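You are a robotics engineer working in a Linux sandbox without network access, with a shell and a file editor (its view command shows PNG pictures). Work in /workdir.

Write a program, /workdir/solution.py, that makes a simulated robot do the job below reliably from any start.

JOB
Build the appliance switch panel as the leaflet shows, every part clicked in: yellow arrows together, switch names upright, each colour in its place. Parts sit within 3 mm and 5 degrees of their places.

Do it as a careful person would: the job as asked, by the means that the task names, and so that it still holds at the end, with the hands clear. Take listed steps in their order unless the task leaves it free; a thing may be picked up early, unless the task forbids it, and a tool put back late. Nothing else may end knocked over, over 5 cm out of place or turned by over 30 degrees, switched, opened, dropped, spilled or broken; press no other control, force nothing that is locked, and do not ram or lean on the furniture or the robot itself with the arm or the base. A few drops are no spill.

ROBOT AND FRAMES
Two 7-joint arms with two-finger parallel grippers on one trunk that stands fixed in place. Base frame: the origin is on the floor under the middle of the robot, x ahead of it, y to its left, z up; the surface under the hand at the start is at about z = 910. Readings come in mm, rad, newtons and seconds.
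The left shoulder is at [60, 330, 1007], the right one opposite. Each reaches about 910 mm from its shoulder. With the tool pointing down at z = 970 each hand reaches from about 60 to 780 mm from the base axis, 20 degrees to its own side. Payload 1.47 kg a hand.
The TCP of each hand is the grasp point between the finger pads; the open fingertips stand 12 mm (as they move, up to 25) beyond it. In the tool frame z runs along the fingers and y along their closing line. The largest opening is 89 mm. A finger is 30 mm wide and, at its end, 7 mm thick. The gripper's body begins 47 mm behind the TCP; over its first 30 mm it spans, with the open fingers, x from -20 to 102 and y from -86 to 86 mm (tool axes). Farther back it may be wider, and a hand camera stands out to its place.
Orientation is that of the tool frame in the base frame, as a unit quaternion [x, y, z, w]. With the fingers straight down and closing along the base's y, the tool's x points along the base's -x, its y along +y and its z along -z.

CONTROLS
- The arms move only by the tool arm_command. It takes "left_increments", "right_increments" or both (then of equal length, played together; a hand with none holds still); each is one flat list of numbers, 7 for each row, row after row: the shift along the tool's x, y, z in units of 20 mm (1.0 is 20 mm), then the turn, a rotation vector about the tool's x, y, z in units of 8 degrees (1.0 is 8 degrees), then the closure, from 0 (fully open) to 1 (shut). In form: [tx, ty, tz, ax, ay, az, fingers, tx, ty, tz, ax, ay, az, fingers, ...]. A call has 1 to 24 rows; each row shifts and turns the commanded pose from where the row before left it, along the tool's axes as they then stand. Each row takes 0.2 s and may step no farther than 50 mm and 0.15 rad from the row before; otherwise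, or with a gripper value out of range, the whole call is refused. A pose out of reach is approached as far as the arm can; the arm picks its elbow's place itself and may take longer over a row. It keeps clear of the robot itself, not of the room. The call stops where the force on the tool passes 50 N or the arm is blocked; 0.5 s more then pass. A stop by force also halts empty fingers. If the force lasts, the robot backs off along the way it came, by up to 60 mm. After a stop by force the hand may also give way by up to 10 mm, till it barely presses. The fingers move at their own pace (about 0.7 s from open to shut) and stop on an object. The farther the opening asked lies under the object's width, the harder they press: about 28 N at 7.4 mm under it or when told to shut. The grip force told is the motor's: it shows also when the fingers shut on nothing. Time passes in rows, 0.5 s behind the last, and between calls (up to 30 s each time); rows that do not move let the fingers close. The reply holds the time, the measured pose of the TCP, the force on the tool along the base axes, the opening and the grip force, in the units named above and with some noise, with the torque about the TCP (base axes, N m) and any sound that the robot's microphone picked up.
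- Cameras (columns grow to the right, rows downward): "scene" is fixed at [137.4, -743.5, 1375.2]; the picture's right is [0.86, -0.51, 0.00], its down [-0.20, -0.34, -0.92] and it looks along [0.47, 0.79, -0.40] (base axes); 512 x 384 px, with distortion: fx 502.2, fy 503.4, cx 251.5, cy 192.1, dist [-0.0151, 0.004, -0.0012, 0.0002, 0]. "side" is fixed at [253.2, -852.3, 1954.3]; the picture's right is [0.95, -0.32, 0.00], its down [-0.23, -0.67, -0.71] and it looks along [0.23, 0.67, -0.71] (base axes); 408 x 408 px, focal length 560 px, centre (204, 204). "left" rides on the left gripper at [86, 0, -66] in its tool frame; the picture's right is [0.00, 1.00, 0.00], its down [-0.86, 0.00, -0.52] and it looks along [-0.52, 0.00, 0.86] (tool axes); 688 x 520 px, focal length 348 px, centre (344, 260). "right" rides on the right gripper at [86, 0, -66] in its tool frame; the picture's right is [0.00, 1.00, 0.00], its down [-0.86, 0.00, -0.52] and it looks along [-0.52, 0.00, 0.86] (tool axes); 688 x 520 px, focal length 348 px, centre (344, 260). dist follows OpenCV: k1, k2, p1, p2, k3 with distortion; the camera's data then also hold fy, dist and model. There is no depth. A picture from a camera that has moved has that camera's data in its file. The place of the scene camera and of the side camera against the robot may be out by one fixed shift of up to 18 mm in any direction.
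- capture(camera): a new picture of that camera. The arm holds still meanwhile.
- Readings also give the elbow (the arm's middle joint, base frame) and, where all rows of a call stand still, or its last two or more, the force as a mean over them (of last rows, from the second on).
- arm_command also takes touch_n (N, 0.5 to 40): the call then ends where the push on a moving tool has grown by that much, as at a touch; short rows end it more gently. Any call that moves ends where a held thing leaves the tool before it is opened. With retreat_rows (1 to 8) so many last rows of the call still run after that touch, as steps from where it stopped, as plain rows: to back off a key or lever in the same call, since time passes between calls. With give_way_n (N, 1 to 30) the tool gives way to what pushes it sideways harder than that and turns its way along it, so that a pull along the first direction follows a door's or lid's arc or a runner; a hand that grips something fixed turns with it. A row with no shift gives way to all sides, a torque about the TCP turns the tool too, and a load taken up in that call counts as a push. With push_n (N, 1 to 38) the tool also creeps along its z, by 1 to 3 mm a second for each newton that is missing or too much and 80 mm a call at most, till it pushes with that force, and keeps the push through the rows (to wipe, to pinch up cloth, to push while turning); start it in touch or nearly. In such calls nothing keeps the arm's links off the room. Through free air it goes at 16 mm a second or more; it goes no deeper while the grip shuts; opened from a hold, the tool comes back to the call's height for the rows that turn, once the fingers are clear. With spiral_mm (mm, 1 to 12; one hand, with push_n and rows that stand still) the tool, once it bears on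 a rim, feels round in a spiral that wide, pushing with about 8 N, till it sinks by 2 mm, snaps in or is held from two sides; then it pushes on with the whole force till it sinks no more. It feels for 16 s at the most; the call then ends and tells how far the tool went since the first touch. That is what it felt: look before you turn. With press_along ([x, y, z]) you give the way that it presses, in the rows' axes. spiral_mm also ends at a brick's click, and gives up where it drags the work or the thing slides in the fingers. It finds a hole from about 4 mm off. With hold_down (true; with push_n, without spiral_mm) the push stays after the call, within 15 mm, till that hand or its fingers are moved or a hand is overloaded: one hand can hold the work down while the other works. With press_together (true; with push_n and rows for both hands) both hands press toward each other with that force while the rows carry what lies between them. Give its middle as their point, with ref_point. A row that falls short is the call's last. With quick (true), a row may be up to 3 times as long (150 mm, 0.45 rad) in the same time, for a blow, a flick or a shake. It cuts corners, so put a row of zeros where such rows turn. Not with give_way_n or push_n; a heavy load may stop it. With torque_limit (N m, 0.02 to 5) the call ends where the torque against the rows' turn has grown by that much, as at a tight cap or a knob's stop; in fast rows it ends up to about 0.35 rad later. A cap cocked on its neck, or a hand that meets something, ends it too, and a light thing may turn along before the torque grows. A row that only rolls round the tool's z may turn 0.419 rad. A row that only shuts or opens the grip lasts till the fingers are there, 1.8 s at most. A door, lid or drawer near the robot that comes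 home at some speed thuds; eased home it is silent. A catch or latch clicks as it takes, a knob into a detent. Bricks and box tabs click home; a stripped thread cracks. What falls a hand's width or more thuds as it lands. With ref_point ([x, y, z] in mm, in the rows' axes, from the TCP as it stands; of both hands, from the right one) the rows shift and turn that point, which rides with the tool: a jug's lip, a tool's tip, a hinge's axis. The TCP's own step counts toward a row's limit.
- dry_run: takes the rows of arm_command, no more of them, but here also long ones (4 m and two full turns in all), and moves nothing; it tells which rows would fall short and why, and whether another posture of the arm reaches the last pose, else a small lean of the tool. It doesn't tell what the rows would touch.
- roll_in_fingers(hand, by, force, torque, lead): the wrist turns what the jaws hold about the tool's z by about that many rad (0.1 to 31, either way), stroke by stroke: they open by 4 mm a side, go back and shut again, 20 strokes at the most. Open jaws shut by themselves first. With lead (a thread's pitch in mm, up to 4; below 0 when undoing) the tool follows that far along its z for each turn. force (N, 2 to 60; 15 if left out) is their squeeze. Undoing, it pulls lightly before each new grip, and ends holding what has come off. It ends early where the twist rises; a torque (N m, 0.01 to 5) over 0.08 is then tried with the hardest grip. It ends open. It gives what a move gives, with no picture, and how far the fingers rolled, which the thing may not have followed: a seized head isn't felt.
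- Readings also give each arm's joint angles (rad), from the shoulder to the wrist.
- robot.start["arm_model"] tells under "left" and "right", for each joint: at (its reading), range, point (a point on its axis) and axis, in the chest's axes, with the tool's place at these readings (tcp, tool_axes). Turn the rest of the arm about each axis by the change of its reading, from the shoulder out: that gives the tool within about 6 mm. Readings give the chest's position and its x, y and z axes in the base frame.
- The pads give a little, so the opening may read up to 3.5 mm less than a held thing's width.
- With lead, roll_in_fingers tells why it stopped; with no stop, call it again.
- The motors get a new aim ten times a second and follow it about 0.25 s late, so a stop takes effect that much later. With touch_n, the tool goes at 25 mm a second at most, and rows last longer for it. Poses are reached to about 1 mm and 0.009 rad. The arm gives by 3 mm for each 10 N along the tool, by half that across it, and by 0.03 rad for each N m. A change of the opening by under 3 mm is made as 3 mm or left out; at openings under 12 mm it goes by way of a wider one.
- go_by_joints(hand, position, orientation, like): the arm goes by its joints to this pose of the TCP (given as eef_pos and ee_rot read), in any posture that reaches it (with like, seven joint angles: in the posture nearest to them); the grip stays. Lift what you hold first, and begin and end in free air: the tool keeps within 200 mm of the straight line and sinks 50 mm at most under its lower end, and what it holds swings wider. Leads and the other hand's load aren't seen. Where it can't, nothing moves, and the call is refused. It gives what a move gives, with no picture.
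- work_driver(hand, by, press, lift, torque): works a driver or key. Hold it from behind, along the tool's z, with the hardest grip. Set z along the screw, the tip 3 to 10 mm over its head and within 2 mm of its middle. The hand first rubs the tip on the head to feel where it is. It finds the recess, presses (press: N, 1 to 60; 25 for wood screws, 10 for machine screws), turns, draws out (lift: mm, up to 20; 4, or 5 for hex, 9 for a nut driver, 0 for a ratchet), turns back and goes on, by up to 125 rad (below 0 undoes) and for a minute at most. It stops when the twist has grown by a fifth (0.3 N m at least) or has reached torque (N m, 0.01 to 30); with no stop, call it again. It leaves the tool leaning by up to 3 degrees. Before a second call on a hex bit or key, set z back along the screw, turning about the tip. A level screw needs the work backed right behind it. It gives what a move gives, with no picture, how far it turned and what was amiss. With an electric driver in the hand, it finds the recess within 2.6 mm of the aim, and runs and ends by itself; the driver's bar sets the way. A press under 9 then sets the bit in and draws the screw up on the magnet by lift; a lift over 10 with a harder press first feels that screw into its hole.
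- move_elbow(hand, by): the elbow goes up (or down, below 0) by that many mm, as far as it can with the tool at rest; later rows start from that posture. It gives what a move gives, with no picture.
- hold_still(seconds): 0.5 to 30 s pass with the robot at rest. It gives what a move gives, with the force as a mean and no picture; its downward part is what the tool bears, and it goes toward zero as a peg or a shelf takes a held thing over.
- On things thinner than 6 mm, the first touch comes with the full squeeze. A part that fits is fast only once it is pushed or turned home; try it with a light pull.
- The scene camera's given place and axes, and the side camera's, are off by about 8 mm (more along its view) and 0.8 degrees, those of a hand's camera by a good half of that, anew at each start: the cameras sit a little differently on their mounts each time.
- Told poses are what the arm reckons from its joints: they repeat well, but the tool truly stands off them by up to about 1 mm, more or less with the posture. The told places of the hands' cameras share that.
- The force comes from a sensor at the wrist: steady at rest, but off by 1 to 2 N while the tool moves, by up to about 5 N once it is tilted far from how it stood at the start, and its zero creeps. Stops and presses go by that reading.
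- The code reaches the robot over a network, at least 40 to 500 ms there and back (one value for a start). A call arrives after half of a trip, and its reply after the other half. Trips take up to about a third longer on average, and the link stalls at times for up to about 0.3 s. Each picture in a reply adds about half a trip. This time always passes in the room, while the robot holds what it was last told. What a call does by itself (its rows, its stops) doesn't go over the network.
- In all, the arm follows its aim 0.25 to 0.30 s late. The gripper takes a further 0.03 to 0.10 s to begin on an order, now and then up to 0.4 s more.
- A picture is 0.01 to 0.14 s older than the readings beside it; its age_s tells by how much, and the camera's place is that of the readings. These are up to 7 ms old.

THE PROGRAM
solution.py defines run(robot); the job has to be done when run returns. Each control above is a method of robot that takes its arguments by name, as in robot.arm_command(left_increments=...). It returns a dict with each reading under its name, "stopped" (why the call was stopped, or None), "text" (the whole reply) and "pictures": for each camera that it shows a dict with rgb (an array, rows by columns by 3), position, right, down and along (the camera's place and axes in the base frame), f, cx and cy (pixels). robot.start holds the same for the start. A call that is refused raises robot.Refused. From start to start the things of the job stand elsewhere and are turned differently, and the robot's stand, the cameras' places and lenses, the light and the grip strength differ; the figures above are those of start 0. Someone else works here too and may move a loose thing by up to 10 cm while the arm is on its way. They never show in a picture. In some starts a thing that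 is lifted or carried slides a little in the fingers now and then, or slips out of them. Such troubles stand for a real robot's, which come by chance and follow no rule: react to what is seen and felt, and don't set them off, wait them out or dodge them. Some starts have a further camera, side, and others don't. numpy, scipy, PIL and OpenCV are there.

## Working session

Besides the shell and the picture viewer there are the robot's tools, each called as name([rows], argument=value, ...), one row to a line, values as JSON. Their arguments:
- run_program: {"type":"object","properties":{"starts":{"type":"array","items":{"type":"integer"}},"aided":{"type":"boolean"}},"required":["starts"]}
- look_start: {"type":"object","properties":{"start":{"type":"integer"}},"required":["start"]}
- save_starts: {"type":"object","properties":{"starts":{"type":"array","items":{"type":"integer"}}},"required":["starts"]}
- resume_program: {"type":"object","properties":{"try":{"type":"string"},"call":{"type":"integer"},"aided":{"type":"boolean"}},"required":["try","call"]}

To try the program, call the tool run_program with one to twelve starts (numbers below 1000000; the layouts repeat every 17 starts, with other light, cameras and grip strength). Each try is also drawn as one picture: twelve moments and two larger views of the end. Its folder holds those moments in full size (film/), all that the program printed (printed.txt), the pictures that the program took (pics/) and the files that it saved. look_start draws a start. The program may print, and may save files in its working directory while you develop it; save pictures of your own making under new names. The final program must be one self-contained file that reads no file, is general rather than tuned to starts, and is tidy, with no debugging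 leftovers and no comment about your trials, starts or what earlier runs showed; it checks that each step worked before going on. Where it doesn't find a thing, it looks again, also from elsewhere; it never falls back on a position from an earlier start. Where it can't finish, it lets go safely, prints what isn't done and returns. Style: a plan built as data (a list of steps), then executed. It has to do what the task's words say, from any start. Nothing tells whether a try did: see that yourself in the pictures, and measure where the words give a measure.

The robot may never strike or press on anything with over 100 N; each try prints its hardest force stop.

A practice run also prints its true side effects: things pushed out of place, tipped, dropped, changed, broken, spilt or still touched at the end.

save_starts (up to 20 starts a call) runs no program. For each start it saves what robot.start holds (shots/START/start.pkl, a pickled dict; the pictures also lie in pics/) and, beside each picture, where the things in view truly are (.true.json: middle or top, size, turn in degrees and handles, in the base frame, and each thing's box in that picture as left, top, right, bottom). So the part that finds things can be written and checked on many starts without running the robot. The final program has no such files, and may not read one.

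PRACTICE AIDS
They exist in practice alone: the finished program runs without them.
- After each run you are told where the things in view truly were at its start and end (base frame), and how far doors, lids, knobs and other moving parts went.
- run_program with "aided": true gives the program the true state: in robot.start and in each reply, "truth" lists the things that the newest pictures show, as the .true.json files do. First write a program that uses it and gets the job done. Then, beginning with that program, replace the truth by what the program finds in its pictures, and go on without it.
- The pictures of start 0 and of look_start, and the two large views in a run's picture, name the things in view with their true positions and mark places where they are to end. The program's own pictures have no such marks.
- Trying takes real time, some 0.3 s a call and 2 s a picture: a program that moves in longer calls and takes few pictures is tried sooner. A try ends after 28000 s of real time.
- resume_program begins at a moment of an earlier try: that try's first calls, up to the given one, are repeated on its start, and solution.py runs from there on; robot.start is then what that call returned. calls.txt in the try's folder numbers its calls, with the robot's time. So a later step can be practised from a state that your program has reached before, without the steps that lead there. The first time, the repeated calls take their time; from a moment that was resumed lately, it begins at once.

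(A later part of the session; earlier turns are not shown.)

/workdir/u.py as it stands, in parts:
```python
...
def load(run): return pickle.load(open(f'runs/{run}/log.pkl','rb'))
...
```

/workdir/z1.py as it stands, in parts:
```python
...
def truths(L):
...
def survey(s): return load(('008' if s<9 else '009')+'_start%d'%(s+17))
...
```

```bash
cd /workdir; cat src/p2.py; cat t1.py; cat z1.py; cat u.py; cat kin_.py
```

```text
# --------------------------------------------------------------------------------------- seeing

RANDOM = np.random.default_rng(0)
TURNS = 8   # directions that edges are sorted into


class Camera:
    """What is learned about one hand's camera: how it sits on its mount, and how wood looks in it."""

    def __init__(self):
        self.mount = np.eye(4)
        self.wood_tint = self.wood_light = None


class View:
    """One picture, with maps of its edges and of what is not wood."""

    def __init__(self, picture, camera, tool, opening):
        self.camera, self.tool, self.opening = camera, tool, opening
        axes = np.array([picture["right"], picture["down"], picture["along"]], float).T
        self.told = pose(Rotation.from_matrix(axes).as_matrix(), picture["position"])
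        self.focal, self.centre = picture["f"], np.array([picture["cx"], picture["cy"]]) - 0.5
        self.rgb = np.asarray(picture["rgb"])
        self.maps = {}

    @property
    def pose(self):
        return self.told @ self.camera.mount

    def project(self, points):
        local = carry(inverse(self.pose), points)
        return self.centre + self.focal * local[..., :2] / np.maximum(local[..., 2:], 1)

    def sample(self, name, points):
        """A map's values at points of the room; zero outside the picture and on the fingers."""
        values = self.map(name)
        pixels = np.clip(np.rint(self.project(points)), 0, np.array(values.shape[1::-1]) - 1).astype(int)
        return values[pixels[..., 1], pixels[..., 0]]

    def map(self, name, *arguments):
        key = (name, *arguments)
        if key not in self.maps:
            self.maps[key] = getattr(self, "_" + name)(*arguments)
        return self.maps[key]

    def _clear(self):
        clear = np.zeros(self.rgb.shape[:2], np.uint8)
        clear[3:-3, 3:-3] = 1
        for points in corners(finger_blocks(self.opening)):
            cv2.fillConvexPoly(clear, cv2.convexHull(self.project(carry(self.tool, points)).astype(np.int32)), 0)
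        return cv2.erode(clear, np.ones((7, 7), np.uint8))

    def _shade(self):
        return np.log(cv2.GaussianBlur(self.rgb.astype(np.float32), (0, 0), 0.7) + 25)

    def _light(self):
        return (self.map("shade")[..., 1] - self.camera.wood_light) * self.map("clear")

    def _yellow(self):
        return np.clip(self.tint()[..., 1] - self.camera.wood_tint[1] - 0.2, 0, 0.5) * self.map("clear")

    def tint(self):
        """The logarithms of red over green and of green over blue."""
        logs = np.log(cv2.GaussianBlur(self.rgb.astype(np.float32), (0, 0), 1.2) + 6)
        return logs[..., :2] - logs[..., 1:]

    def _foreign(self):
        """From -1 on wood to 1 on what is greyer or redder than wood."""
        tint = self.tint() - self.camera.wood_tint
        grey = (-tint[..., 0] - tint[..., 1] - 0.27) / 0.09
        red = (tint[..., 0] - 0.6 * tint[..., 1] - 0.09) / 0.05
        return (np.clip(np.maximum(grey, red), -1, 1) * self.map("clear")).astype(np.float16)

    def _edges(self, spread):
        """For each direction, how clear an edge runs within so many pixels, in hundredths."""
        across, down = (cv2.Sobel(self.map("shade"), -1, *order, scale=1 / 8) for order in ((1, 0), (0, 1)))
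        xx, xy, yy = (cv2.GaussianBlur(np.einsum("ijk,ijk->ij", a, b), (0, 0), 0.8)
                      for a, b in ((across, across), (across, down), (down, down)))
        disc = cv2.getStructuringElement(cv2.MORPH_ELLIPSE, (spread // 2 * 2 + 1,) * 2)
        maps = []
        for angle in np.arange(TURNS) * 2 * np.pi / TURNS:
            lean = (yy - xx) * np.float32(np.cos(angle)) - 2 * xy * np.float32(np.sin(angle))
            strength = np.maximum(lean - 0.45 * (xx + yy), 0)
            strength = cv2.dilate(np.sqrt(strength / (strength + 0.006)), disc)
            strength = cv2.GaussianBlur(strength, (0, 0), max(spread / 2.5, 0.3))
            maps.append(((strength - 0.3) * 100 * self.map("clear")).astype(np.int8))
        return np.array(maps)

    def hidden(self, points, things):
        """Which points of the room are out of the picture, or behind the fingers or the things."""
        hidden = self.sample("clear", points) == 0
        for thing in things:
            back = inverse(thing.pose)
            hidden |= blocked(carry(back, points), carry(back, self.pose[None, :3, 3]), thing.shape.blocks)
        return hidden


def learn_wood(camera, views):
    """Takes the middling tint of the warm-coloured pixels for that of wood."""
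    tints = np.concatenate([view.tint()[:320:4, ::4].reshape(-1, 2) for view in views])
    warmth = tints.sum(1)
    warm = warmth > np.percentile(warmth, 75) - 0.25
    camera.wood_tint = np.median(tints[warm], 0)
    camera.wood_light = np.median(np.concatenate([view.map("shade")[:320:4, ::4, 1].ravel() for view in views])[warm])


def likeness(shape, poses, views, spread=None):
    """How well the pictures bear out each pose of a shape: by its faces, and by its edges too
    where a spread in pixels is given. One is about the most that a full view adds."""
    total = np.zeros(len(poses))
    for view, first in product(views, range(0, len(poses), 4000)):
        at = poses[first:first + 4000]
        eye = carry(inverse(at), view.pose[None, :3, 3])[:, 0] - shape.middle
        edges, spots, contrasts = (seen[(eye @ SIGHT_LINES.T).argmax(1)] for seen in shape.seen_from)
        score = 0.5 * dot(view.sample("foreign", carry(at, shape.spots)), spots * 1.0) / len(shape.spots)
        if shape.tone:
            score += 0.5 * shape.tone * np.clip(view.sample("light", carry(at, shape.spots)), -0.5, 0.5).mean(1)
        if len(shape.contrasts):
            light, dark = (carry(at, shape.contrasts[:, i]) for i in (0, 1))
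            step = np.clip((view.sample("light", light) - view.sample("light", dark)) / 0.5, -1, 1)
            score += 0.5 * dot(step, contrasts * view.sample("clear", light)) / len(shape.contrasts)
        if spread is not None:
            score += 2.5 * dot(edge_strengths(shape, at, view, spread), edges) / len(shape.points)
        total[first:first + 4000] += score
    return total


def edge_strengths(shape, poses, view, spread):
    local = (inverse(view.pose) @ poses).astype(np.float32)
    x, y, z = np.moveaxis(local[:, :3, :3] @ shape.points.T.astype(np.float32) + local[:, :3, 3:], 1, 0)
    dx, dy, dz = np.moveaxis(local[:, :3, :3] @ shape.tangents.T.astype(np.float32), 1, 0)
    x, y = x / np.maximum(z, 1), y / np.maximum(z, 1)
    direction = np.rint(np.arctan2(dy - y * dz, dx - x * dz) * (TURNS / np.pi)).astype(int) % TURNS
    maps = view.map("edges", spread)
    column = np.clip(x * view.focal + view.centre[0] + 0.5, 0, maps.shape[2] - 1).astype(int)
    row = np.clip(y * view.focal + view.centre[1] + 0.5, 0, maps.shape[1] - 1).astype(int)
    return maps[direction, row, column] / 100


def distinct(shape, poses, scores, count, apart):
    """The best poses that differ from each other, half turns about z counting as the same."""
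    marks, chosen = carry(poses, shape.corners[[0, 7]]), []
    twins = carry(poses, shape.corners[[0, 7]] * (-1, -1, 1))
    scores = scores.copy()
    while len(chosen) < count and scores.max() > -np.inf:
        chosen.append(scores.argmax())
        for other in (marks, twins):
            scores[length(other - marks[chosen[-1]]).max(1) < apart] = -np.inf
    return poses[chosen]


def climb(shape, poses, views, spread, shifts, turns, rounds=4, tries=40):
    """Improves each pose by random steps of shrinking size; gives the poses and their scores."""
    centre = pose(place=shape.middle)
    for size in np.geomspace(1, 0.4, rounds):
        steps = RANDOM.normal(size=(len(poses), tries, 6)) * np.r_[shifts, np.radians(turns)] * size
        steps[:, 0] = 0
        trials = nudged(poses[:, None] @ centre, steps) @ inverse(centre)
        scores = likeness(shape, trials.reshape(-1, 4, 4), views, spread).reshape(len(poses), tries)
        poses = trials[np.arange(len(poses)), scores.argmax(1)]
    return poses, scores.max(1)


def edge_offsets(thing, view, reach, others):
    """Seeks each edge point that shows within reach pixels across its edge.

    Gives how far off the edge lies, and how that changes with the thing's pose and the camera's.
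    Points for which no edge is found get an offset that is not a number.
    """
    points = carry(thing.pose, thing.shape.points)
    shown = ~view.hidden(points, [thing, *others]) & (points[:, 2] > TABLE - 3)
    points, tangents = points[shown], thing.shape.tangents[shown] @ thing.pose[:3, :3].T
    if not len(points):
        return np.zeros(0), np.zeros((0, 6)), np.zeros((0, 6))
    pixels = view.project(points)
    along = unit(view.project(points + 0.1 * tangents) - pixels)
    across = along[:, ::-1] * (1, -1)
    steps = np.arange(-reach - 1, reach + 1.1, 0.5)
    line = pixels[:, None] + across[:, None] * steps[:, None]
    profile = sum(cv2.remap(view.map("shade"), (line + side * along[:, None]).astype(np.float32), None,
                            cv2.INTER_LINEAR) for side in (-2, 0, 2)) / 3
    slope = length(profile[:, 2:] - profile[:, :-2])
    before, here, after = slope[:, :-2], slope[:, 1:-1], slope[:, 2:]
    steps = steps[2:-2]
    merit = (here >= after) * (here > before) * np.minimum(here, 0.2) * np.exp(-2 * (steps / reach) ** 2)
    best = np.arange(len(points)), merit.argmax(1)
    between = 0.25 * (before - after)[best] / np.minimum((before - 2 * here + after)[best], -1e-6)
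    offsets = np.where(merit[best] > 0.022, steps[best[1]] + np.clip(between, -0.5, 0.5), np.nan)

    local = carry(inverse(view.pose), points)
    in_camera = np.c_[across, -dot(across, local[:, :2]) / local[:, 2]] * view.focal / local[:, 2:]
    in_room = in_camera @ view.pose[:3, :3].T
    return (offsets, np.c_[in_room, np.cross(points - thing.pose[:3, 3], in_room)],
            -np.c_[in_camera, np.cross(local, in_camera)])


def stiffness(shifts, turns, axes=np.eye(3)):
    """The weight of a belief that a pose is right within so many mm and degrees along the axes."""
    both = np.kron(np.eye(2), axes)
    return both @ np.diag(1 / np.r_[np.ones(3) * shifts, np.radians(np.ones(3) * turns)] ** 2) @ both.T


def align(things, views, beliefs, reaches=(4, 3, 2), others=(), cameras=()):
    """Fits the poses of the things, and the mounts of the given cameras, to the edges in the views."""
    believed = [thing.pose for thing in things]
    size = 6 * (len(things) + len(cameras))
    for reach in reaches:
        offsets, slopes = [], []
        for (i, thing), view in product(enumerate(things), views):
            found, by_pose, by_mount = edge_offsets(thing, view, reach, [*others, *things[:i], *things[i + 1:]])
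            slope = np.zeros((len(found), size // 6, 6))
            slope[:, i] = by_pose
            if view.camera in cameras:
                slope[:, len(things) + cameras.index(view.camera)] = by_mount
            offsets.append(found[np.isfinite(found)])
            slopes.append(slope[np.isfinite(found)].reshape(-1, size))
        offsets, slopes = np.concatenate(offsets), np.concatenate(slopes)
        weight, pull, step = np.zeros((size, size)), np.zeros(size), np.zeros(size)
        priors = [(belief, difference(old, thing.pose)) for thing, old, belief in zip(things, believed, beliefs)]
        priors += [(stiffness(4, 0.5), difference(np.eye(4), camera.mount)) for camera in cameras]
        for i, (belief, gap) in enumerate(priors):
            weight[6 * i:6 * i + 6, 6 * i:6 * i + 6], pull[6 * i:6 * i + 6] = belief, belief @ gap
        for tolerance in np.geomspace(reach / 2, max(0.6, reach / 6), 5):
            trusted = slopes.T / (1 + ((offsets - slopes @ step) / tolerance) ** 2)
            step = np.linalg.solve(weight + trusted @ slopes, pull + trusted @ offsets)
        for thing, change in zip(things, step.reshape(-1, 6)):
            thing.pose = nudged(thing.pose, change)
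        for camera, change in zip(cameras, step.reshape(-1, 6)[len(things):]):
            camera.mount = camera.mount @ nudged(np.eye(4), change)


def agreement(thing, views, others=(), within=1.5):
    """The share of the thing's edge points in sight that lie on an edge of the pictures."""
    offsets = np.concatenate([edge_offsets(thing, view, 3, others)[0] for view in views])
    return np.sum(np.abs(offsets) < within) / max(len(offsets), 15)


def find_large(shape, views, stance, yaws, area=((330, 800), (-520, 560)), step=8):
    """Finds a large thing anywhere in an area, given its height and tilt as a pose."""
    places = grid(*(np.arange(low, high + 1, step) for low, high in area), (0,))
    rough = chain(pose(place=places), turn(Z, yaws[::5]), stance)
    cover = sum(view.sample("foreign", carry(rough, shape.spots)).astype(np.float32) for view in views)
    cover = np.clip(cover, -1, 1).mean(1).reshape(len(places), -1).max(1)
    seeds = chain(pose(place=places[np.argsort(-cover)[:max(len(places) // 12, 600)]]), turn(Z, yaws), stance)
    best = distinct(shape, seeds, likeness(shape, seeds, views, 10), 12, 20)
    best, scores = climb(shape, best, views, 5, (3, 3, 1.5), (0.3, 0.3, 2))
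    return Thing(shape, best[scores.argmax()], list(views))


def face_arrow(thing, views, yaws, others=()):
    """Turns the thing's pose so that y points along its yellow arrow; False if none shows."""
    options = thing.pose @ turn(Z, yaws)
    yellow = np.zeros(len(options))
    for view, (i, option) in product(views, enumerate(options)):
        spots = carry(option, thing.shape.arrows)
        yellow[i] += np.sum(view.sample("yellow", spots) * ~view.hidden(spots, [thing, *others]))
    thing.pose = options[yellow.argmax()]
    return yellow.max() > 0.5 + 2 * np.sort(yellow)[-2]


import time,sys
exec(open('src/p1.py').read()+open('src/p2.py').read())
from z1 import truths,survey
from mont import mont
np.set_printoptions(precision=1,suppress=True,linewidth=200)
def mkviews(L):
    cams={'left':Camera(),'right':Camera()}; V=[]
    for l in L:
        h,p=list(l['pictures'].items())[0]; s=l['state']
        V.append(View(p,cams[h],pose(Rotation.from_quat(s[h+'_ee_rot']).as_matrix(),s[h+'_eef_pos']),s[h+'_opening']))
    return cams,V
def yaw(T): return np.degrees(np.arctan2(T[1,0],T[0,0]))
def err(t,tr,m): 
    d=np.r_[t.middle-tr['centre'],(yaw(t.pose)-tr['yaw']+m/2)%m-m/2]; d[2]=t.pose[2,3]-tr['foot_top_z'][1]; return d
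def draw(v,things,im=None,col=(0,255,0)):
    im=v.rgb.copy() if im is None else im
    for t in things:
        P=carry(t.pose,t.shape.points); ok=~v.hidden(P,things)
        for q in v.project(P)[ok]: cv2.circle(im,(int(q[0]*8),int(q[1]*8)),8,col,-1,cv2.LINE_AA,3)
    return im

def big(s):
    L=survey(s); T=truths(L); cams,V=mkviews(L); t0=time.time()
    for h,c in cams.items(): learn_wood(c,[v for v in V[2:] if v.camera is c])
    top=[V[i] for i in(5,6,7,15,16,17)]
    fr=find_large(FRAME,top,shift(z=938),np.arange(0,180,6.))
    pl=find_large(PLATE,top,shift(z=943),np.arange(0,180,6.))
    bx=find_large(BOX,top,shift(z=1004),np.arange(0,90,6.))
    VV=V[:11]+V[12:21]
    a=face_arrow(bx,VV,[0,90,180,270]),face_arrow(fr,VV,[0,180],[bx])
    flat=stiffness((5,5,.5),(.2,.2,3))
    fr.pose[2,3]=938; pl.pose[2,3]=943
    for t in (fr,pl): t.pose=pose(turn(Z,yaw(t.pose))[:3,:3],t.pose[:3,3])
    align([fr,pl,bx],VV,[flat,flat,stiffness(5,3)],(14,12,10,8,6,4,3,3),cameras=list(cams.values()))
    for v in V: v.maps.clear()
    lf=find_large(LEAFLET,[V[i] for i in(2,12,9,10,19,20)],shift(z=910)@turn(X,63.3),np.arange(-110,-69,2.),((700,950),(-300,300)))
    return L,T,cams,V,fr,pl,bx,lf,a,time.time()-t0
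if __name__=='__main__':
  import pickle
  for s in map(int,sys.argv[1:]):
    L,T,cams,V,fr,pl,bx,lf,a,dt=big(s)
    t=T['switch leaflet']; l=inverse(shift(*t['centre'][:2],910)@turn(Z,t['yaw']))@lf.pose
    pickle.dump(([c.mount for c in cams.values()],[t.pose for t in(fr,pl,bx,lf)]),open(f'v/big{s}.pkl','wb'))
    print(s,'%.0f'%dt,*map(int,a),err(fr,T['grid frame'],360),err(pl,T['face plate'],180),err(bx,T['back box block'],360),l[:3,3],round(yaw(l),1),[difference(c.mount,np.eye(4))[:3] for c in cams.values()],np.array([100*agreement(t,V[2:11]+V[12:21],[bx]*(t is not bx)) for t in(fr,pl,bx)]).astype(int),flush=True)
from u import *
def truths(L):
    T={}
    for l in L:
        for t in l.get('truth') or []:
            k=t['name']
            if k=='fuse module':
                for j in range(9):
                    if k+str(j) not in T or np.hypot(*(np.array(T[k+str(j)]['centre'][:2])-t['centre'][:2]))<6: k+=str(j); break
            T[k]=t
    return T
def survey(s): return load(('008' if s<9 else '009')+'_start%d'%(s+17))
if __name__=='__main__':
  ims=[]
  for s in range(17):
    L=survey(s); T=truths(L); b=T['switch parts board']; a=np.radians(b['yaw']); u=np.array([np.cos(a),np.sin(a),0]); v=np.array([-np.sin(a),np.cos(a),0]); c=np.array(b['centre'])
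    print(s,len(T),[(np.array(T[k]['centre'])-c)@np.array([u,v]).T for k in('grid frame','face plate','switch leaflet')],T['grid frame']['yaw']-b['yaw'],T['switch leaflet']['yaw']-b['yaw'])
    if s in(0,4,9,12):
        c[2]=931; i=min((5,6,7),key=lambda i:abs(pic(L[i])['position'][1]-(c-u*320)[1]))
        ims.append(rect(pic(L[i]),c,u,-v,(-380,-230),(-140,140),s=3,grid=20))
  mont(ims,'v/a.png',4)
  L=load('011_start8'); a=np.radians(-86); u=np.array([np.cos(a),np.sin(a),0]); v=np.array([-np.sin(a),np.cos(a),0])
  L=load('015_start8'); mont([rect(pic(L[0]),np.array([574,-29,933.]),u,-v,(-380,-100),(-140,140),s=2,grid=20),rect(pic(L[12]),np.array([574,-29,933.]),u,-v,(-380,-100),(-140,140),s=2,grid=20),rect(pic(L[3]),np.array([574,-29,933.]),u,-v,(100,380),(-140,140),s=2,grid=20)],'v/b.png',3)
import pickle,numpy as np,cv2
from scipy.spatial.transform import Rotation as Rot
from mont import mont
np.set_printoptions(precision=2,suppress=True,linewidth=200)
def load(run): return pickle.load(open(f'runs/{run}/log.pkl','rb'))
def pic(l): return list(l['pictures'].values())[0]
def pose(s,h): return np.array(s[h+'_eef_pos']),Rot.from_quat(s[h+'_ee_rot']).as_matrix()
def proj(p,X):
    d=X-p['position']; z=d@p['along']
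    return np.stack([p['cx']+p['f']*(d@p['right'])/z,p['cy']+p['f']*(d@p['down'])/z],-1)
def rect(p,o,u,v,ur,vr,s=4,grid=10,gamma=.6,proj=proj):
    a=np.arange(ur[0],ur[1],1/s);b=np.arange(vr[0],vr[1],1/s)
    X=o+a[None,:,None]*u+b[:,None,None]*v
    m=proj(p,X).astype('f4')-.5
    im=cv2.remap(p['rgb'],m[...,0],m[...,1],cv2.INTER_CUBIC)
    im=(255*(im/255)**gamma).astype('u1').copy()
    if grid:
        ov=im.copy()
        for x in range(int(np.ceil(ur[0]/grid))*grid,ur[1],grid):
            c=int((x-ur[0])*s);cv2.line(ov,(c,0),(c,9999),(0,255,0),1)
        for y in range(int(np.ceil(vr[0]/grid))*grid,vr[1],grid):
            c=int((y-vr[0])*s);cv2.line(ov,(0,c),(9999,c),(0,255,0),1)
        im=cv2.addWeighted(im,.75,ov,.25,0)
        for x in range(int(np.ceil(ur[0]/grid))*grid,ur[1],grid): cv2.putText(im,str(x),(int((x-ur[0])*s)-8,10),0,.33,(255,255,0),1)
        for y in range(int(np.ceil(vr[0]/grid))*grid,vr[1],grid): cv2.putText(im,str(y),(0,int((y-vr[0])*s)+3),0,.33,(255,255,0),1)
    return im
import numpy as np
from scipy.spatial.transform import Rotation as Rot
def unit(v): return v/np.maximum(np.linalg.norm(v,axis=-1,keepdims=True),1e-9)
def dot(a,b): return (a*b).sum(-1)
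LO=np.array([-3.054,-2.024,-3.054,-.052,-3.054,-1.658,-3.054]); HI=np.array([3.054,2.059,3.054,3.159,3.054,3.106,3.054])
UP=np.array([52.5,0,293.]); FO=np.array([-77.5,0,342.5]); HA=np.array([-76,0,246.8])
def shoulder(h): return np.array([60,330 if h=='left' else -330,1007.])
def sg(h): return np.array([-1,1,-1,1,-1,1,-1.]) if h=='left' else np.ones(7)
def rz(a):
    c,s=np.cos(a),np.sin(a);z=0*c
    return np.stack([c,-s,z,s,c,z,z,z,z+1],-1).reshape(np.shape(a)+(3,3))
def ry(a):
    c,s=np.cos(a),np.sin(a);z=0*c
    return np.stack([c,z,s,z,z+1,z,-s,z,c],-1).reshape(np.shape(a)+(3,3))
def fk(h,q):
    q=np.asarray(q)*sg(h)
    R3=rz(q[...,0])@ry(q[...,1])@rz(q[...,2]); E=shoulder(h)+R3@UP
    R4=R3@ry(q[...,3]); W=E+R4@FO
    R6=R4@rz(q[...,4])@ry(q[...,5])
    return W+R6@HA, R6@rz(q[...,6]+np.pi), E, W, R4, R6
def ik(h,p,R,swivel=0.,flip=1):
    S=shoulder(h); z=R[...,2]
    a,b=np.linalg.norm(UP),np.linalg.norm(FO); aa=np.arctan2(UP[0],UP[2]); bb=np.arctan2(-FO[0],FO[2])
    sw=np.asarray(swivel)[...,None]*(1 if h=='right' else -1); flip=np.asarray(flip)[...,None]
    W=p-HA[2]*z
    for it in range(14):
        d=np.linalg.norm(W-S,axis=-1,keepdims=True); u=(W-S)/d
        side=unit(np.cross([0,0,1.],u)); up=np.cross(u,side)
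        n=np.cos(sw)*up-np.sin(sw)*side
        c=np.clip((a*a+d*d-b*b)/(2*a*d),-1,1)
        E=S+a*(c*u+np.sqrt(1-c*c)*n)
        y4=np.cross(n,u); f=unit(W-E)
        z5=np.cos(bb)*f+np.sin(bb)*np.cross(y4,f)
        y6=flip*unit(np.cross(z5,z)); x6=np.cross(y6,z)
        Wn=p-HA[2]*z-HA[0]*x6
        W=Wn if it==0 else .3*W+.7*Wn
    e=(E-S)/a; z3=np.cos(aa)*e-np.sin(aa)*np.cross(y4,e); x3=np.cross(y4,z3)
    ang=lambda u,v,ax: np.arctan2(dot(np.cross(u,v),ax),dot(u,v))
    Z=np.array([0,0,1.])
    out=[]
    for s in (1,-1):
        y2=s*unit(np.cross(Z,z3))
        out.append(np.stack([np.arctan2(-y2[...,0],y2[...,1]),ang(Z,z3,y2),ang(y2,y4,z3),ang(z3,z5,y4),ang(y4,y6,z5),ang(z5,z,y6),ang(y6,-R[...,1],z)],-1))
    q=np.where((np.abs(out[0][...,[0,2]]).sum(-1)<np.abs(out[1][...,[0,2]]).sum(-1))[...,None],out[0],out[1])*sg(h)
    err=np.linalg.norm(fk(h,q)[0]-p,axis=-1)
    return q,err,d[...,0]
```

```bash
cd /workdir; cat lib0.py lib1.py lib2.py; echo ------; cat t2.py; echo -----; cat z2.py; cat mont.py; cat tl.py
```

```text
import numpy as np, pickle, cv2
from scipy.spatial.transform import Rotation as Rot
def rv(v): return Rot.from_rotvec(v).as_matrix()
def Rz(d): return rv([0,0,np.radians(d)])
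def Ry(d): return rv([0,np.radians(d),0])
def Rx(d): return rv([np.radians(d),0,0])
DOWN=np.diag([-1.,1,-1])
CAM_P=np.array([86.,0,-66]); CAM_A=np.array([-.5153,0,.857])
class Bot:
    def __init__(s,robot):
        s.r=robot; s.last=robot.start; s.grip={'left':0,'right':0}; s.log=[]
    def pose(s,h):
        return np.array(s.last[h+'_eef_pos'],float), Rot.from_quat(s.last[h+'_ee_rot']).as_matrix()
    def rows(s,p0,R0,p1,R1,g,step=45,turn=.14,n=None):
        w=Rot.from_matrix(R0.T@R1).as_rotvec()
        n=n or max(1,int(np.ceil(max(np.linalg.norm(p1-p0)/step,np.linalg.norm(w)/turn))))
        out=[];R=R0
        for i in range(n):
            out.append(list(R.T@(p1-p0)/n/20)+list(np.degrees(w/n)/8)+[g]); R=R@rv(w/n)
        return out
    def send(s,h,rows,**k):
        for i in range(0,len(rows),24):
            s.last=s.r.arm_command(**{h+'_increments':[float(x) for r in rows[i:i+24] for x in r]},**k)
            if s.last['stopped']: break
        return s.last
    def move(s,h,p,R,step=45,turn=.14,**k):
        p0,R0=s.pose(h); p=np.array(p,float)
        s.send(h,s.rows(p0,R0,p,R,s.grip[h],step,turn),**k)
        p1,R1=s.pose(h)
        print('move',h,np.round(p),'err',np.round(p1-p,1),np.round(np.degrees(Rot.from_matrix(R1@R.T).as_rotvec()),2),'t',s.last['clock'])
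    def look(s,h,target,R,dist):
        p=np.array(target,float)-R@(CAM_P+CAM_A*dist)
        s.move(h,p,R); return s.snap(h)
    def snap(s,h):
        r=s.r.capture(camera=h); r["state"]={k:v for k,v in s.last.items() if k!="pictures"}; s.log.append(r); return r['pictures'][h]
    def save(s,n='log.pkl'): pickle.dump(s.log,open(n,'wb'))
def best_q(h,p,R,verbose=False):
    sw=np.repeat(np.radians(np.arange(-30,61,5.)),2); fl=np.tile([1,-1],len(sw)//2)
    q,err,d=ik(h,np.tile(p,(len(sw),1)),np.tile(R,(len(sw),1,1)),sw,fl)
    m=np.minimum(q-LO,HI-q).min(-1)
    cost=np.abs(sw-.2)+np.maximum(0,.5-m)*4+100*(err>1)+100*(m<0)+(fl<0)*.3
    i=cost.argmin()
    return (q[i] if cost[i]<50 else None),d[i]
def go(s,h,p,R):
    p=np.array(p,float); q,d=best_q(h,p,R)
    if q is None: print('NO IK',h,p,d); return False
    t0=s.last['clock']
    try: s.last=s.r.go_by_joints(hand=h,position=[float(x) for x in p],orientation=[float(x) for x in Rot.from_matrix(R).as_quat()],like=[float(x) for x in q])
    except s.r.Refused as e: print('REFUSED',e); return False
    p1,R1=s.pose(h)
    print('go',h,np.round(p),'d %.0f'%d,'err',np.round(p1-p,1),np.round(np.degrees(Rot.from_matrix(R1@R.T).as_rotvec()),2),'dq',np.round(s.last[h+'_joint angles']-q,2),'q',np.round(q,2),'dt %.1f'%(s.last['clock']-t0),s.last['stopped'])
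    return True
Bot.go=go
def notes(r): return [x for x in r['text'].split('\n') if not any(x.startswith(k) for k in ('left_','right_','chest','clock','left joints','right joints'))]
def fingers(s,h,g):
    s.grip[h]=g; s.send(h,[[0]*6+[g]]*2); print('fingers',g,s.last[h+'_opening'],s.last[h+'_grip_force'],s.last['clock'],notes(s.last))
Bot.fingers=fingers
np.set_printoptions(precision=2,suppress=True,linewidth=200)
def view(b,h,t,yaw,tilt,d,safe=1090):
    R=Rz(yaw)@Ry(tilt)@DOWN
    p=np.array(t,float)-R@(CAM_P+CAM_A*d)
    if best_q(h,p,R)[0] is None: print('no view',t,yaw,tilt); return
    p0,R0=b.pose(h)
    if p0[2]<safe-40: b.move(h,[p0[0],p0[1],safe-40],R0)
    if not b.go(h,[p[0],p[1],max(p[2],safe-40)],R): return
    if p[2]<safe-40: b.move(h,p,R)
    print('  PIC',len(b.log),h,t,yaw,tilt,d,b.last[h+'_joint angles'])
    b.snap(h)
Bot.view=view
def say(b,h,tag=''):
    r=b.last; p,R=b.pose(h)
    print('  ',tag,'p',p,'F',np.array(r[h+'_force']),'M',np.array(r[h+'_moment']),'open',r[h+'_opening'],r[h+'_grip_force'],'t',r['clock'],'|',(r['stopped'] or '')[:40],'|',[x[:200] for x in notes(r) if not x.startswith('stop')])
def tr(b,name):
    for l in b.log[::-1]:
        for t in l.get('truth') or []:
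            if t['name']==name: return t
def opening(b,h,w): b.fingers(h,1-w/89)
def pr(b,names):
    for n in names:
        for t in b.log[-1].get('truth') or []:
            if n in t['name']: print('     TRUE',t['name'],t['centre'],t['yaw'],t['tilt'],t['foot_top_z'])
TIP=24.5
def park(b,h):
    s=1 if h=='left' else -1
    b.go(h,[280,s*480,1230],Rz(s*150)@DOWN)
def down(b,h,d,n=None,**k):
    p,R=b.pose(h); b.send(h,b.rows(p,R,p-[0,0,d],R,b.grip[h],n=n),**k); say(b,h,'down %g %s'%(d,k))
def fine(b,h,p,R,n=4,tol=.35):
    p=np.array(p,float)
    for i in range(n):
        p0,R0=b.pose(h)
        if np.linalg.norm(p0-p)<tol: break
        b.send(h,b.rows(p0,R0,p,R,b.grip[h]))
    p1,R1=b.pose(h); print('fine',i,p,'err',p1-p,np.degrees(Rot.from_matrix(R1@R.T).as_rotvec()))
BOX=np.array([598,-30,1004.]); BR=Rz(-70)
def slot(x,y,z=0): return BOX+BR@[x,y,z]
def press(b,h,fs=(5,7,9,12,15,18,22,26,30,34,38),**k):
    for f in fs:
        b.send(h,[[0]*6+[b.grip[h]]]*5,push_n=f,**k); say(b,h,'push %d'%f)
        if 'heard' in b.last['text']: break
def relax(b,h):
    b.send(h,[[0]*6+[b.grip[h]]]*6,push_n=1); say(b,h,'relax')
------
from t1 import *
ims=[]
for s in (0,8,11):
    L=survey(s); T=truths(L); cams,V=mkviews(L)
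    for h,c in cams.items(): learn_wood(c,[v for v in V[2:] if v.camera is c])
    t=T['switch leaflet']
    lf=Thing(LEAFLET,shift(*t['centre'][:2],910)@turn(Z,t['yaw'])@shift(y=-96)@turn(X,63.3))
    for i in (2,12): ims.append(draw(V[i],[lf]))
    ims.append(np.repeat(((V[2].map('foreign')+1)*127).astype('u1')[...,None],3,2))
mont(ims,'v/a.png',3)
-----
from z1 import *
rng=np.random.default_rng(0)
def samp(p,X):
    uv=proj(p,X); ok=(uv[:,0]>5)&(uv[:,0]<683)&(uv[:,1]>5)&(uv[:,1]<320); uv=uv[ok].astype(int)
    return p['L'][uv[:,1],uv[:,0]]
W=np.full((4*300,5*380,3),255,'u1')
for s in range(17):
    L=survey(s); T=truths(L); cells=[]
    for idx in (range(5,11),):
        P=[pic(L[i]) for i in idx]
        for p in P: p['L']=np.log(cv2.GaussianBlur(p['rgb'].astype('f4'),(0,0),1.2)+6)
        w=np.median(np.concatenate([p['L'][:320].reshape(-1,3)@np.array([[1,-1,0],[0,1,-1],[0,1,0]]).T for p in P[:3]]),0)
        f=lambda c: c@np.array([[1,-1,0],[0,1,-1],[0,1,0]]).T-w
        X=np.c_[rng.uniform(400,780,4000),rng.uniform(-100,600,4000),np.full(4000,915)]
        for k,t in T.items():
            r={'back box block':230,'grid frame':125,'face plate':125,'switch parts board':0,'switch leaflet':0}.get(k,50)
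            X=X[np.hypot(*(X[:,:2]-t['centre'][:2]).T)>r]
        im=np.full((300,380,3),255,'u1')
        def plot(c,col):
            for a,b,l in f(c):
                cv2.circle(im,(int(130+(a+b)*130),int(60-l*100)),0,col,-1) if True else 0
                cv2.circle(im,(int(290+a*130),int(60-l*100)),0,col,-1)
        for p in P: plot(samp(p,X),(200,160,0))
        for k,t in T.items():
            col=(0,0,255) if 'module' in k else (255,0,0) if 'red fuse' in k else (255,0,255) if 'brown' in k else (0,160,0) if 'black fuse' in k else None
            if col:
                for p in P: plot(samp(p,t['centre']+rng.uniform(-1,1,(25,3))*(7 if 'module' in k else 3)),col)
        for x in (130,130-65,290): cv2.line(im,(x,0),(x,300),(128,128,128))
        cv2.putText(im,'%d %s'%(s,w),(0,12),0,.4,(0,0,0))
        W[s//5*300:s//5*300+300,s%5*380:s%5*380+380]=im
cv2.imwrite('v/a.png',W[...,::-1])
import sys,glob,numpy as np
from PIL import Image, ImageDraw
def mont(ims,out,cols=3,labels=None):
    ims=[Image.fromarray(m) if isinstance(m,np.ndarray) else m for m in ims]
    w=max(m.size[0] for m in ims);h=max(m.size[1] for m in ims)
    W=Image.new('RGB',(w*cols,h*((len(ims)+cols-1)//cols)))
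    d=ImageDraw.Draw(W)
    for i,m in enumerate(ims):
        W.paste(m,((i%cols)*w,(i//cols)*h))
        if labels: d.text(((i%cols)*w+4,(i//cols)*h+4),str(labels[i]),fill=(0,255,0))
    W.save(out)
if __name__=='__main__':
    import pickle
    L=pickle.load(open(sys.argv[1]+'/log.pkl','rb'))
    idx=[int(a) for a in sys.argv[3:]]
    mont([list(L[i]['pictures'].values())[0]['rgb'] for i in idx],sys.argv[2],2 if len(idx)<=4 else 3,idx)
import json,sys,glob
for s in sys.argv[1:]:
    T={}
    print('--',s)
    seen=set()
    for f in sorted(glob.glob(f'shots/{s}/pics/*.true.json')):
        for t in json.load(open(f))['things']:
            k=(t['name'],tuple(t['centre']))
            if k in seen: continue
            seen.add(k)
            print('  %-22s'%t['name'],t['centre'],t['size'],t['yaw'],t['tilt'],t['foot_top_z'],{a:b for a,b in t.items() if a not in('name','centre','size','yaw','tilt','foot_top_z','box')} or '')
```

```bash
cd /workdir; python3 -c "
from z1 import *
L=survey(8); T=truths(L)
for k,t in T.items(): print(k,{a:b for a,b in t.items() if a not in('name',)})
"; ls v | head -80
```

```text
back box block {'centre': [598.0, -30.0, 961.0], 'size': [200.0, 190.0, 85.0], 'yaw': -70.0, 'tilt': 0, 'foot_top_z': [919.0, 1004.0]}
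grid frame {'centre': [520.0, 178.0, 935.0], 'size': [138.0, 138.0, 5.0], 'yaw': -86.0, 'tilt': 0, 'foot_top_z': [933.0, 938.0]}
red switch module {'centre': [688.0, 391.0, 922.0], 'size': [25.0, 38.0, 41.0], 'yaw': -120.0, 'tilt': 90, 'foot_top_z': [910.0, 935.0]}
blue switch module {'centre': [654.0, 126.0, 939.0], 'size': [25.0, 38.0, 41.0], 'yaw': -86.0, 'tilt': 0, 'foot_top_z': [919.0, 960.0]}
black switch module {'centre': [650.0, 186.0, 939.0], 'size': [25.0, 38.0, 41.0], 'yaw': -86.0, 'tilt': 0, 'foot_top_z': [919.0, 960.0]}
fuse module0 {'centre': [674.0, -178.0, 937.0], 'size': [25.0, 38.0, 37.0], 'yaw': -86.0, 'tilt': 0, 'foot_top_z': [919.0, 956.0]}
fuse module1 {'centre': [737.0, -220.0, 928.0], 'size': [25.0, 38.0, 37.0], 'yaw': 4.0, 'tilt': 79, 'foot_top_z': [909.0, 946.0]}
fuse module2 {'centre': [565.0, -355.0, 931.0], 'size': [25.0, 38.0, 37.0], 'yaw': -106.0, 'tilt': 90, 'foot_top_z': [919.0, 944.0]}
face plate {'centre': [548.0, -246.0, 938.0], 'size': [146.0, 146.0, 10.0], 'yaw': -86.0, 'tilt': 0, 'foot_top_z': [933.0, 943.0]}
brown fuse carrier {'centre': [590.0, 391.0, 917.0], 'size': [14.0, 26.0, 25.0], 'yaw': 179.0, 'tilt': 81, 'foot_top_z': [908.0, 926.0]}
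black fuse carrier {'centre': [517.0, 397.0, 917.0], 'size': [14.0, 26.0, 25.0], 'yaw': 100.0, 'tilt': 81, 'foot_top_z': [908.0, 926.0]}
red fuse carrier {'centre': [520.0, 428.0, 917.0], 'size': [14.0, 26.0, 25.0], 'yaw': -134.0, 'tilt': 90, 'foot_top_z': [910.0, 924.0]}
switch parts board {'centre': [574.0, -29.0, 921.0], 'size': [720.0, 270.0, 23.0], 'yaw': -86.0, 'tilt': 0, 'foot_top_z': [910.0, 933.0]}
switch leaflet {'centre': [909.0, 49.0, 1043.0], 'size': [420.0, 193.0, 265.0], 'yaw': -87.0, 'tilt': 0, 'foot_top_z': [910.0, 1175.0]}
a.png
b.png
big0.pkl
big1.pkl
big10.pkl
big11.pkl
big12.pkl
big13.pkl
big14.pkl
big15.pkl
big16.pkl
big2.pkl
big3.pkl
big4.pkl
big5.pkl
big6.pkl
big7.pkl
big8.pkl
big9.pkl
```

```bash
cd /workdir; python3 mont.py runs/008_start25 v/a.png 5 6 7 8 9 10; python3 -c "
from u import *
L=load('007_start8'); print(len(L))
"; python3 mont.py runs/007_start8 v/b.png 0 1 2 3 4 5
```

```text
39
```

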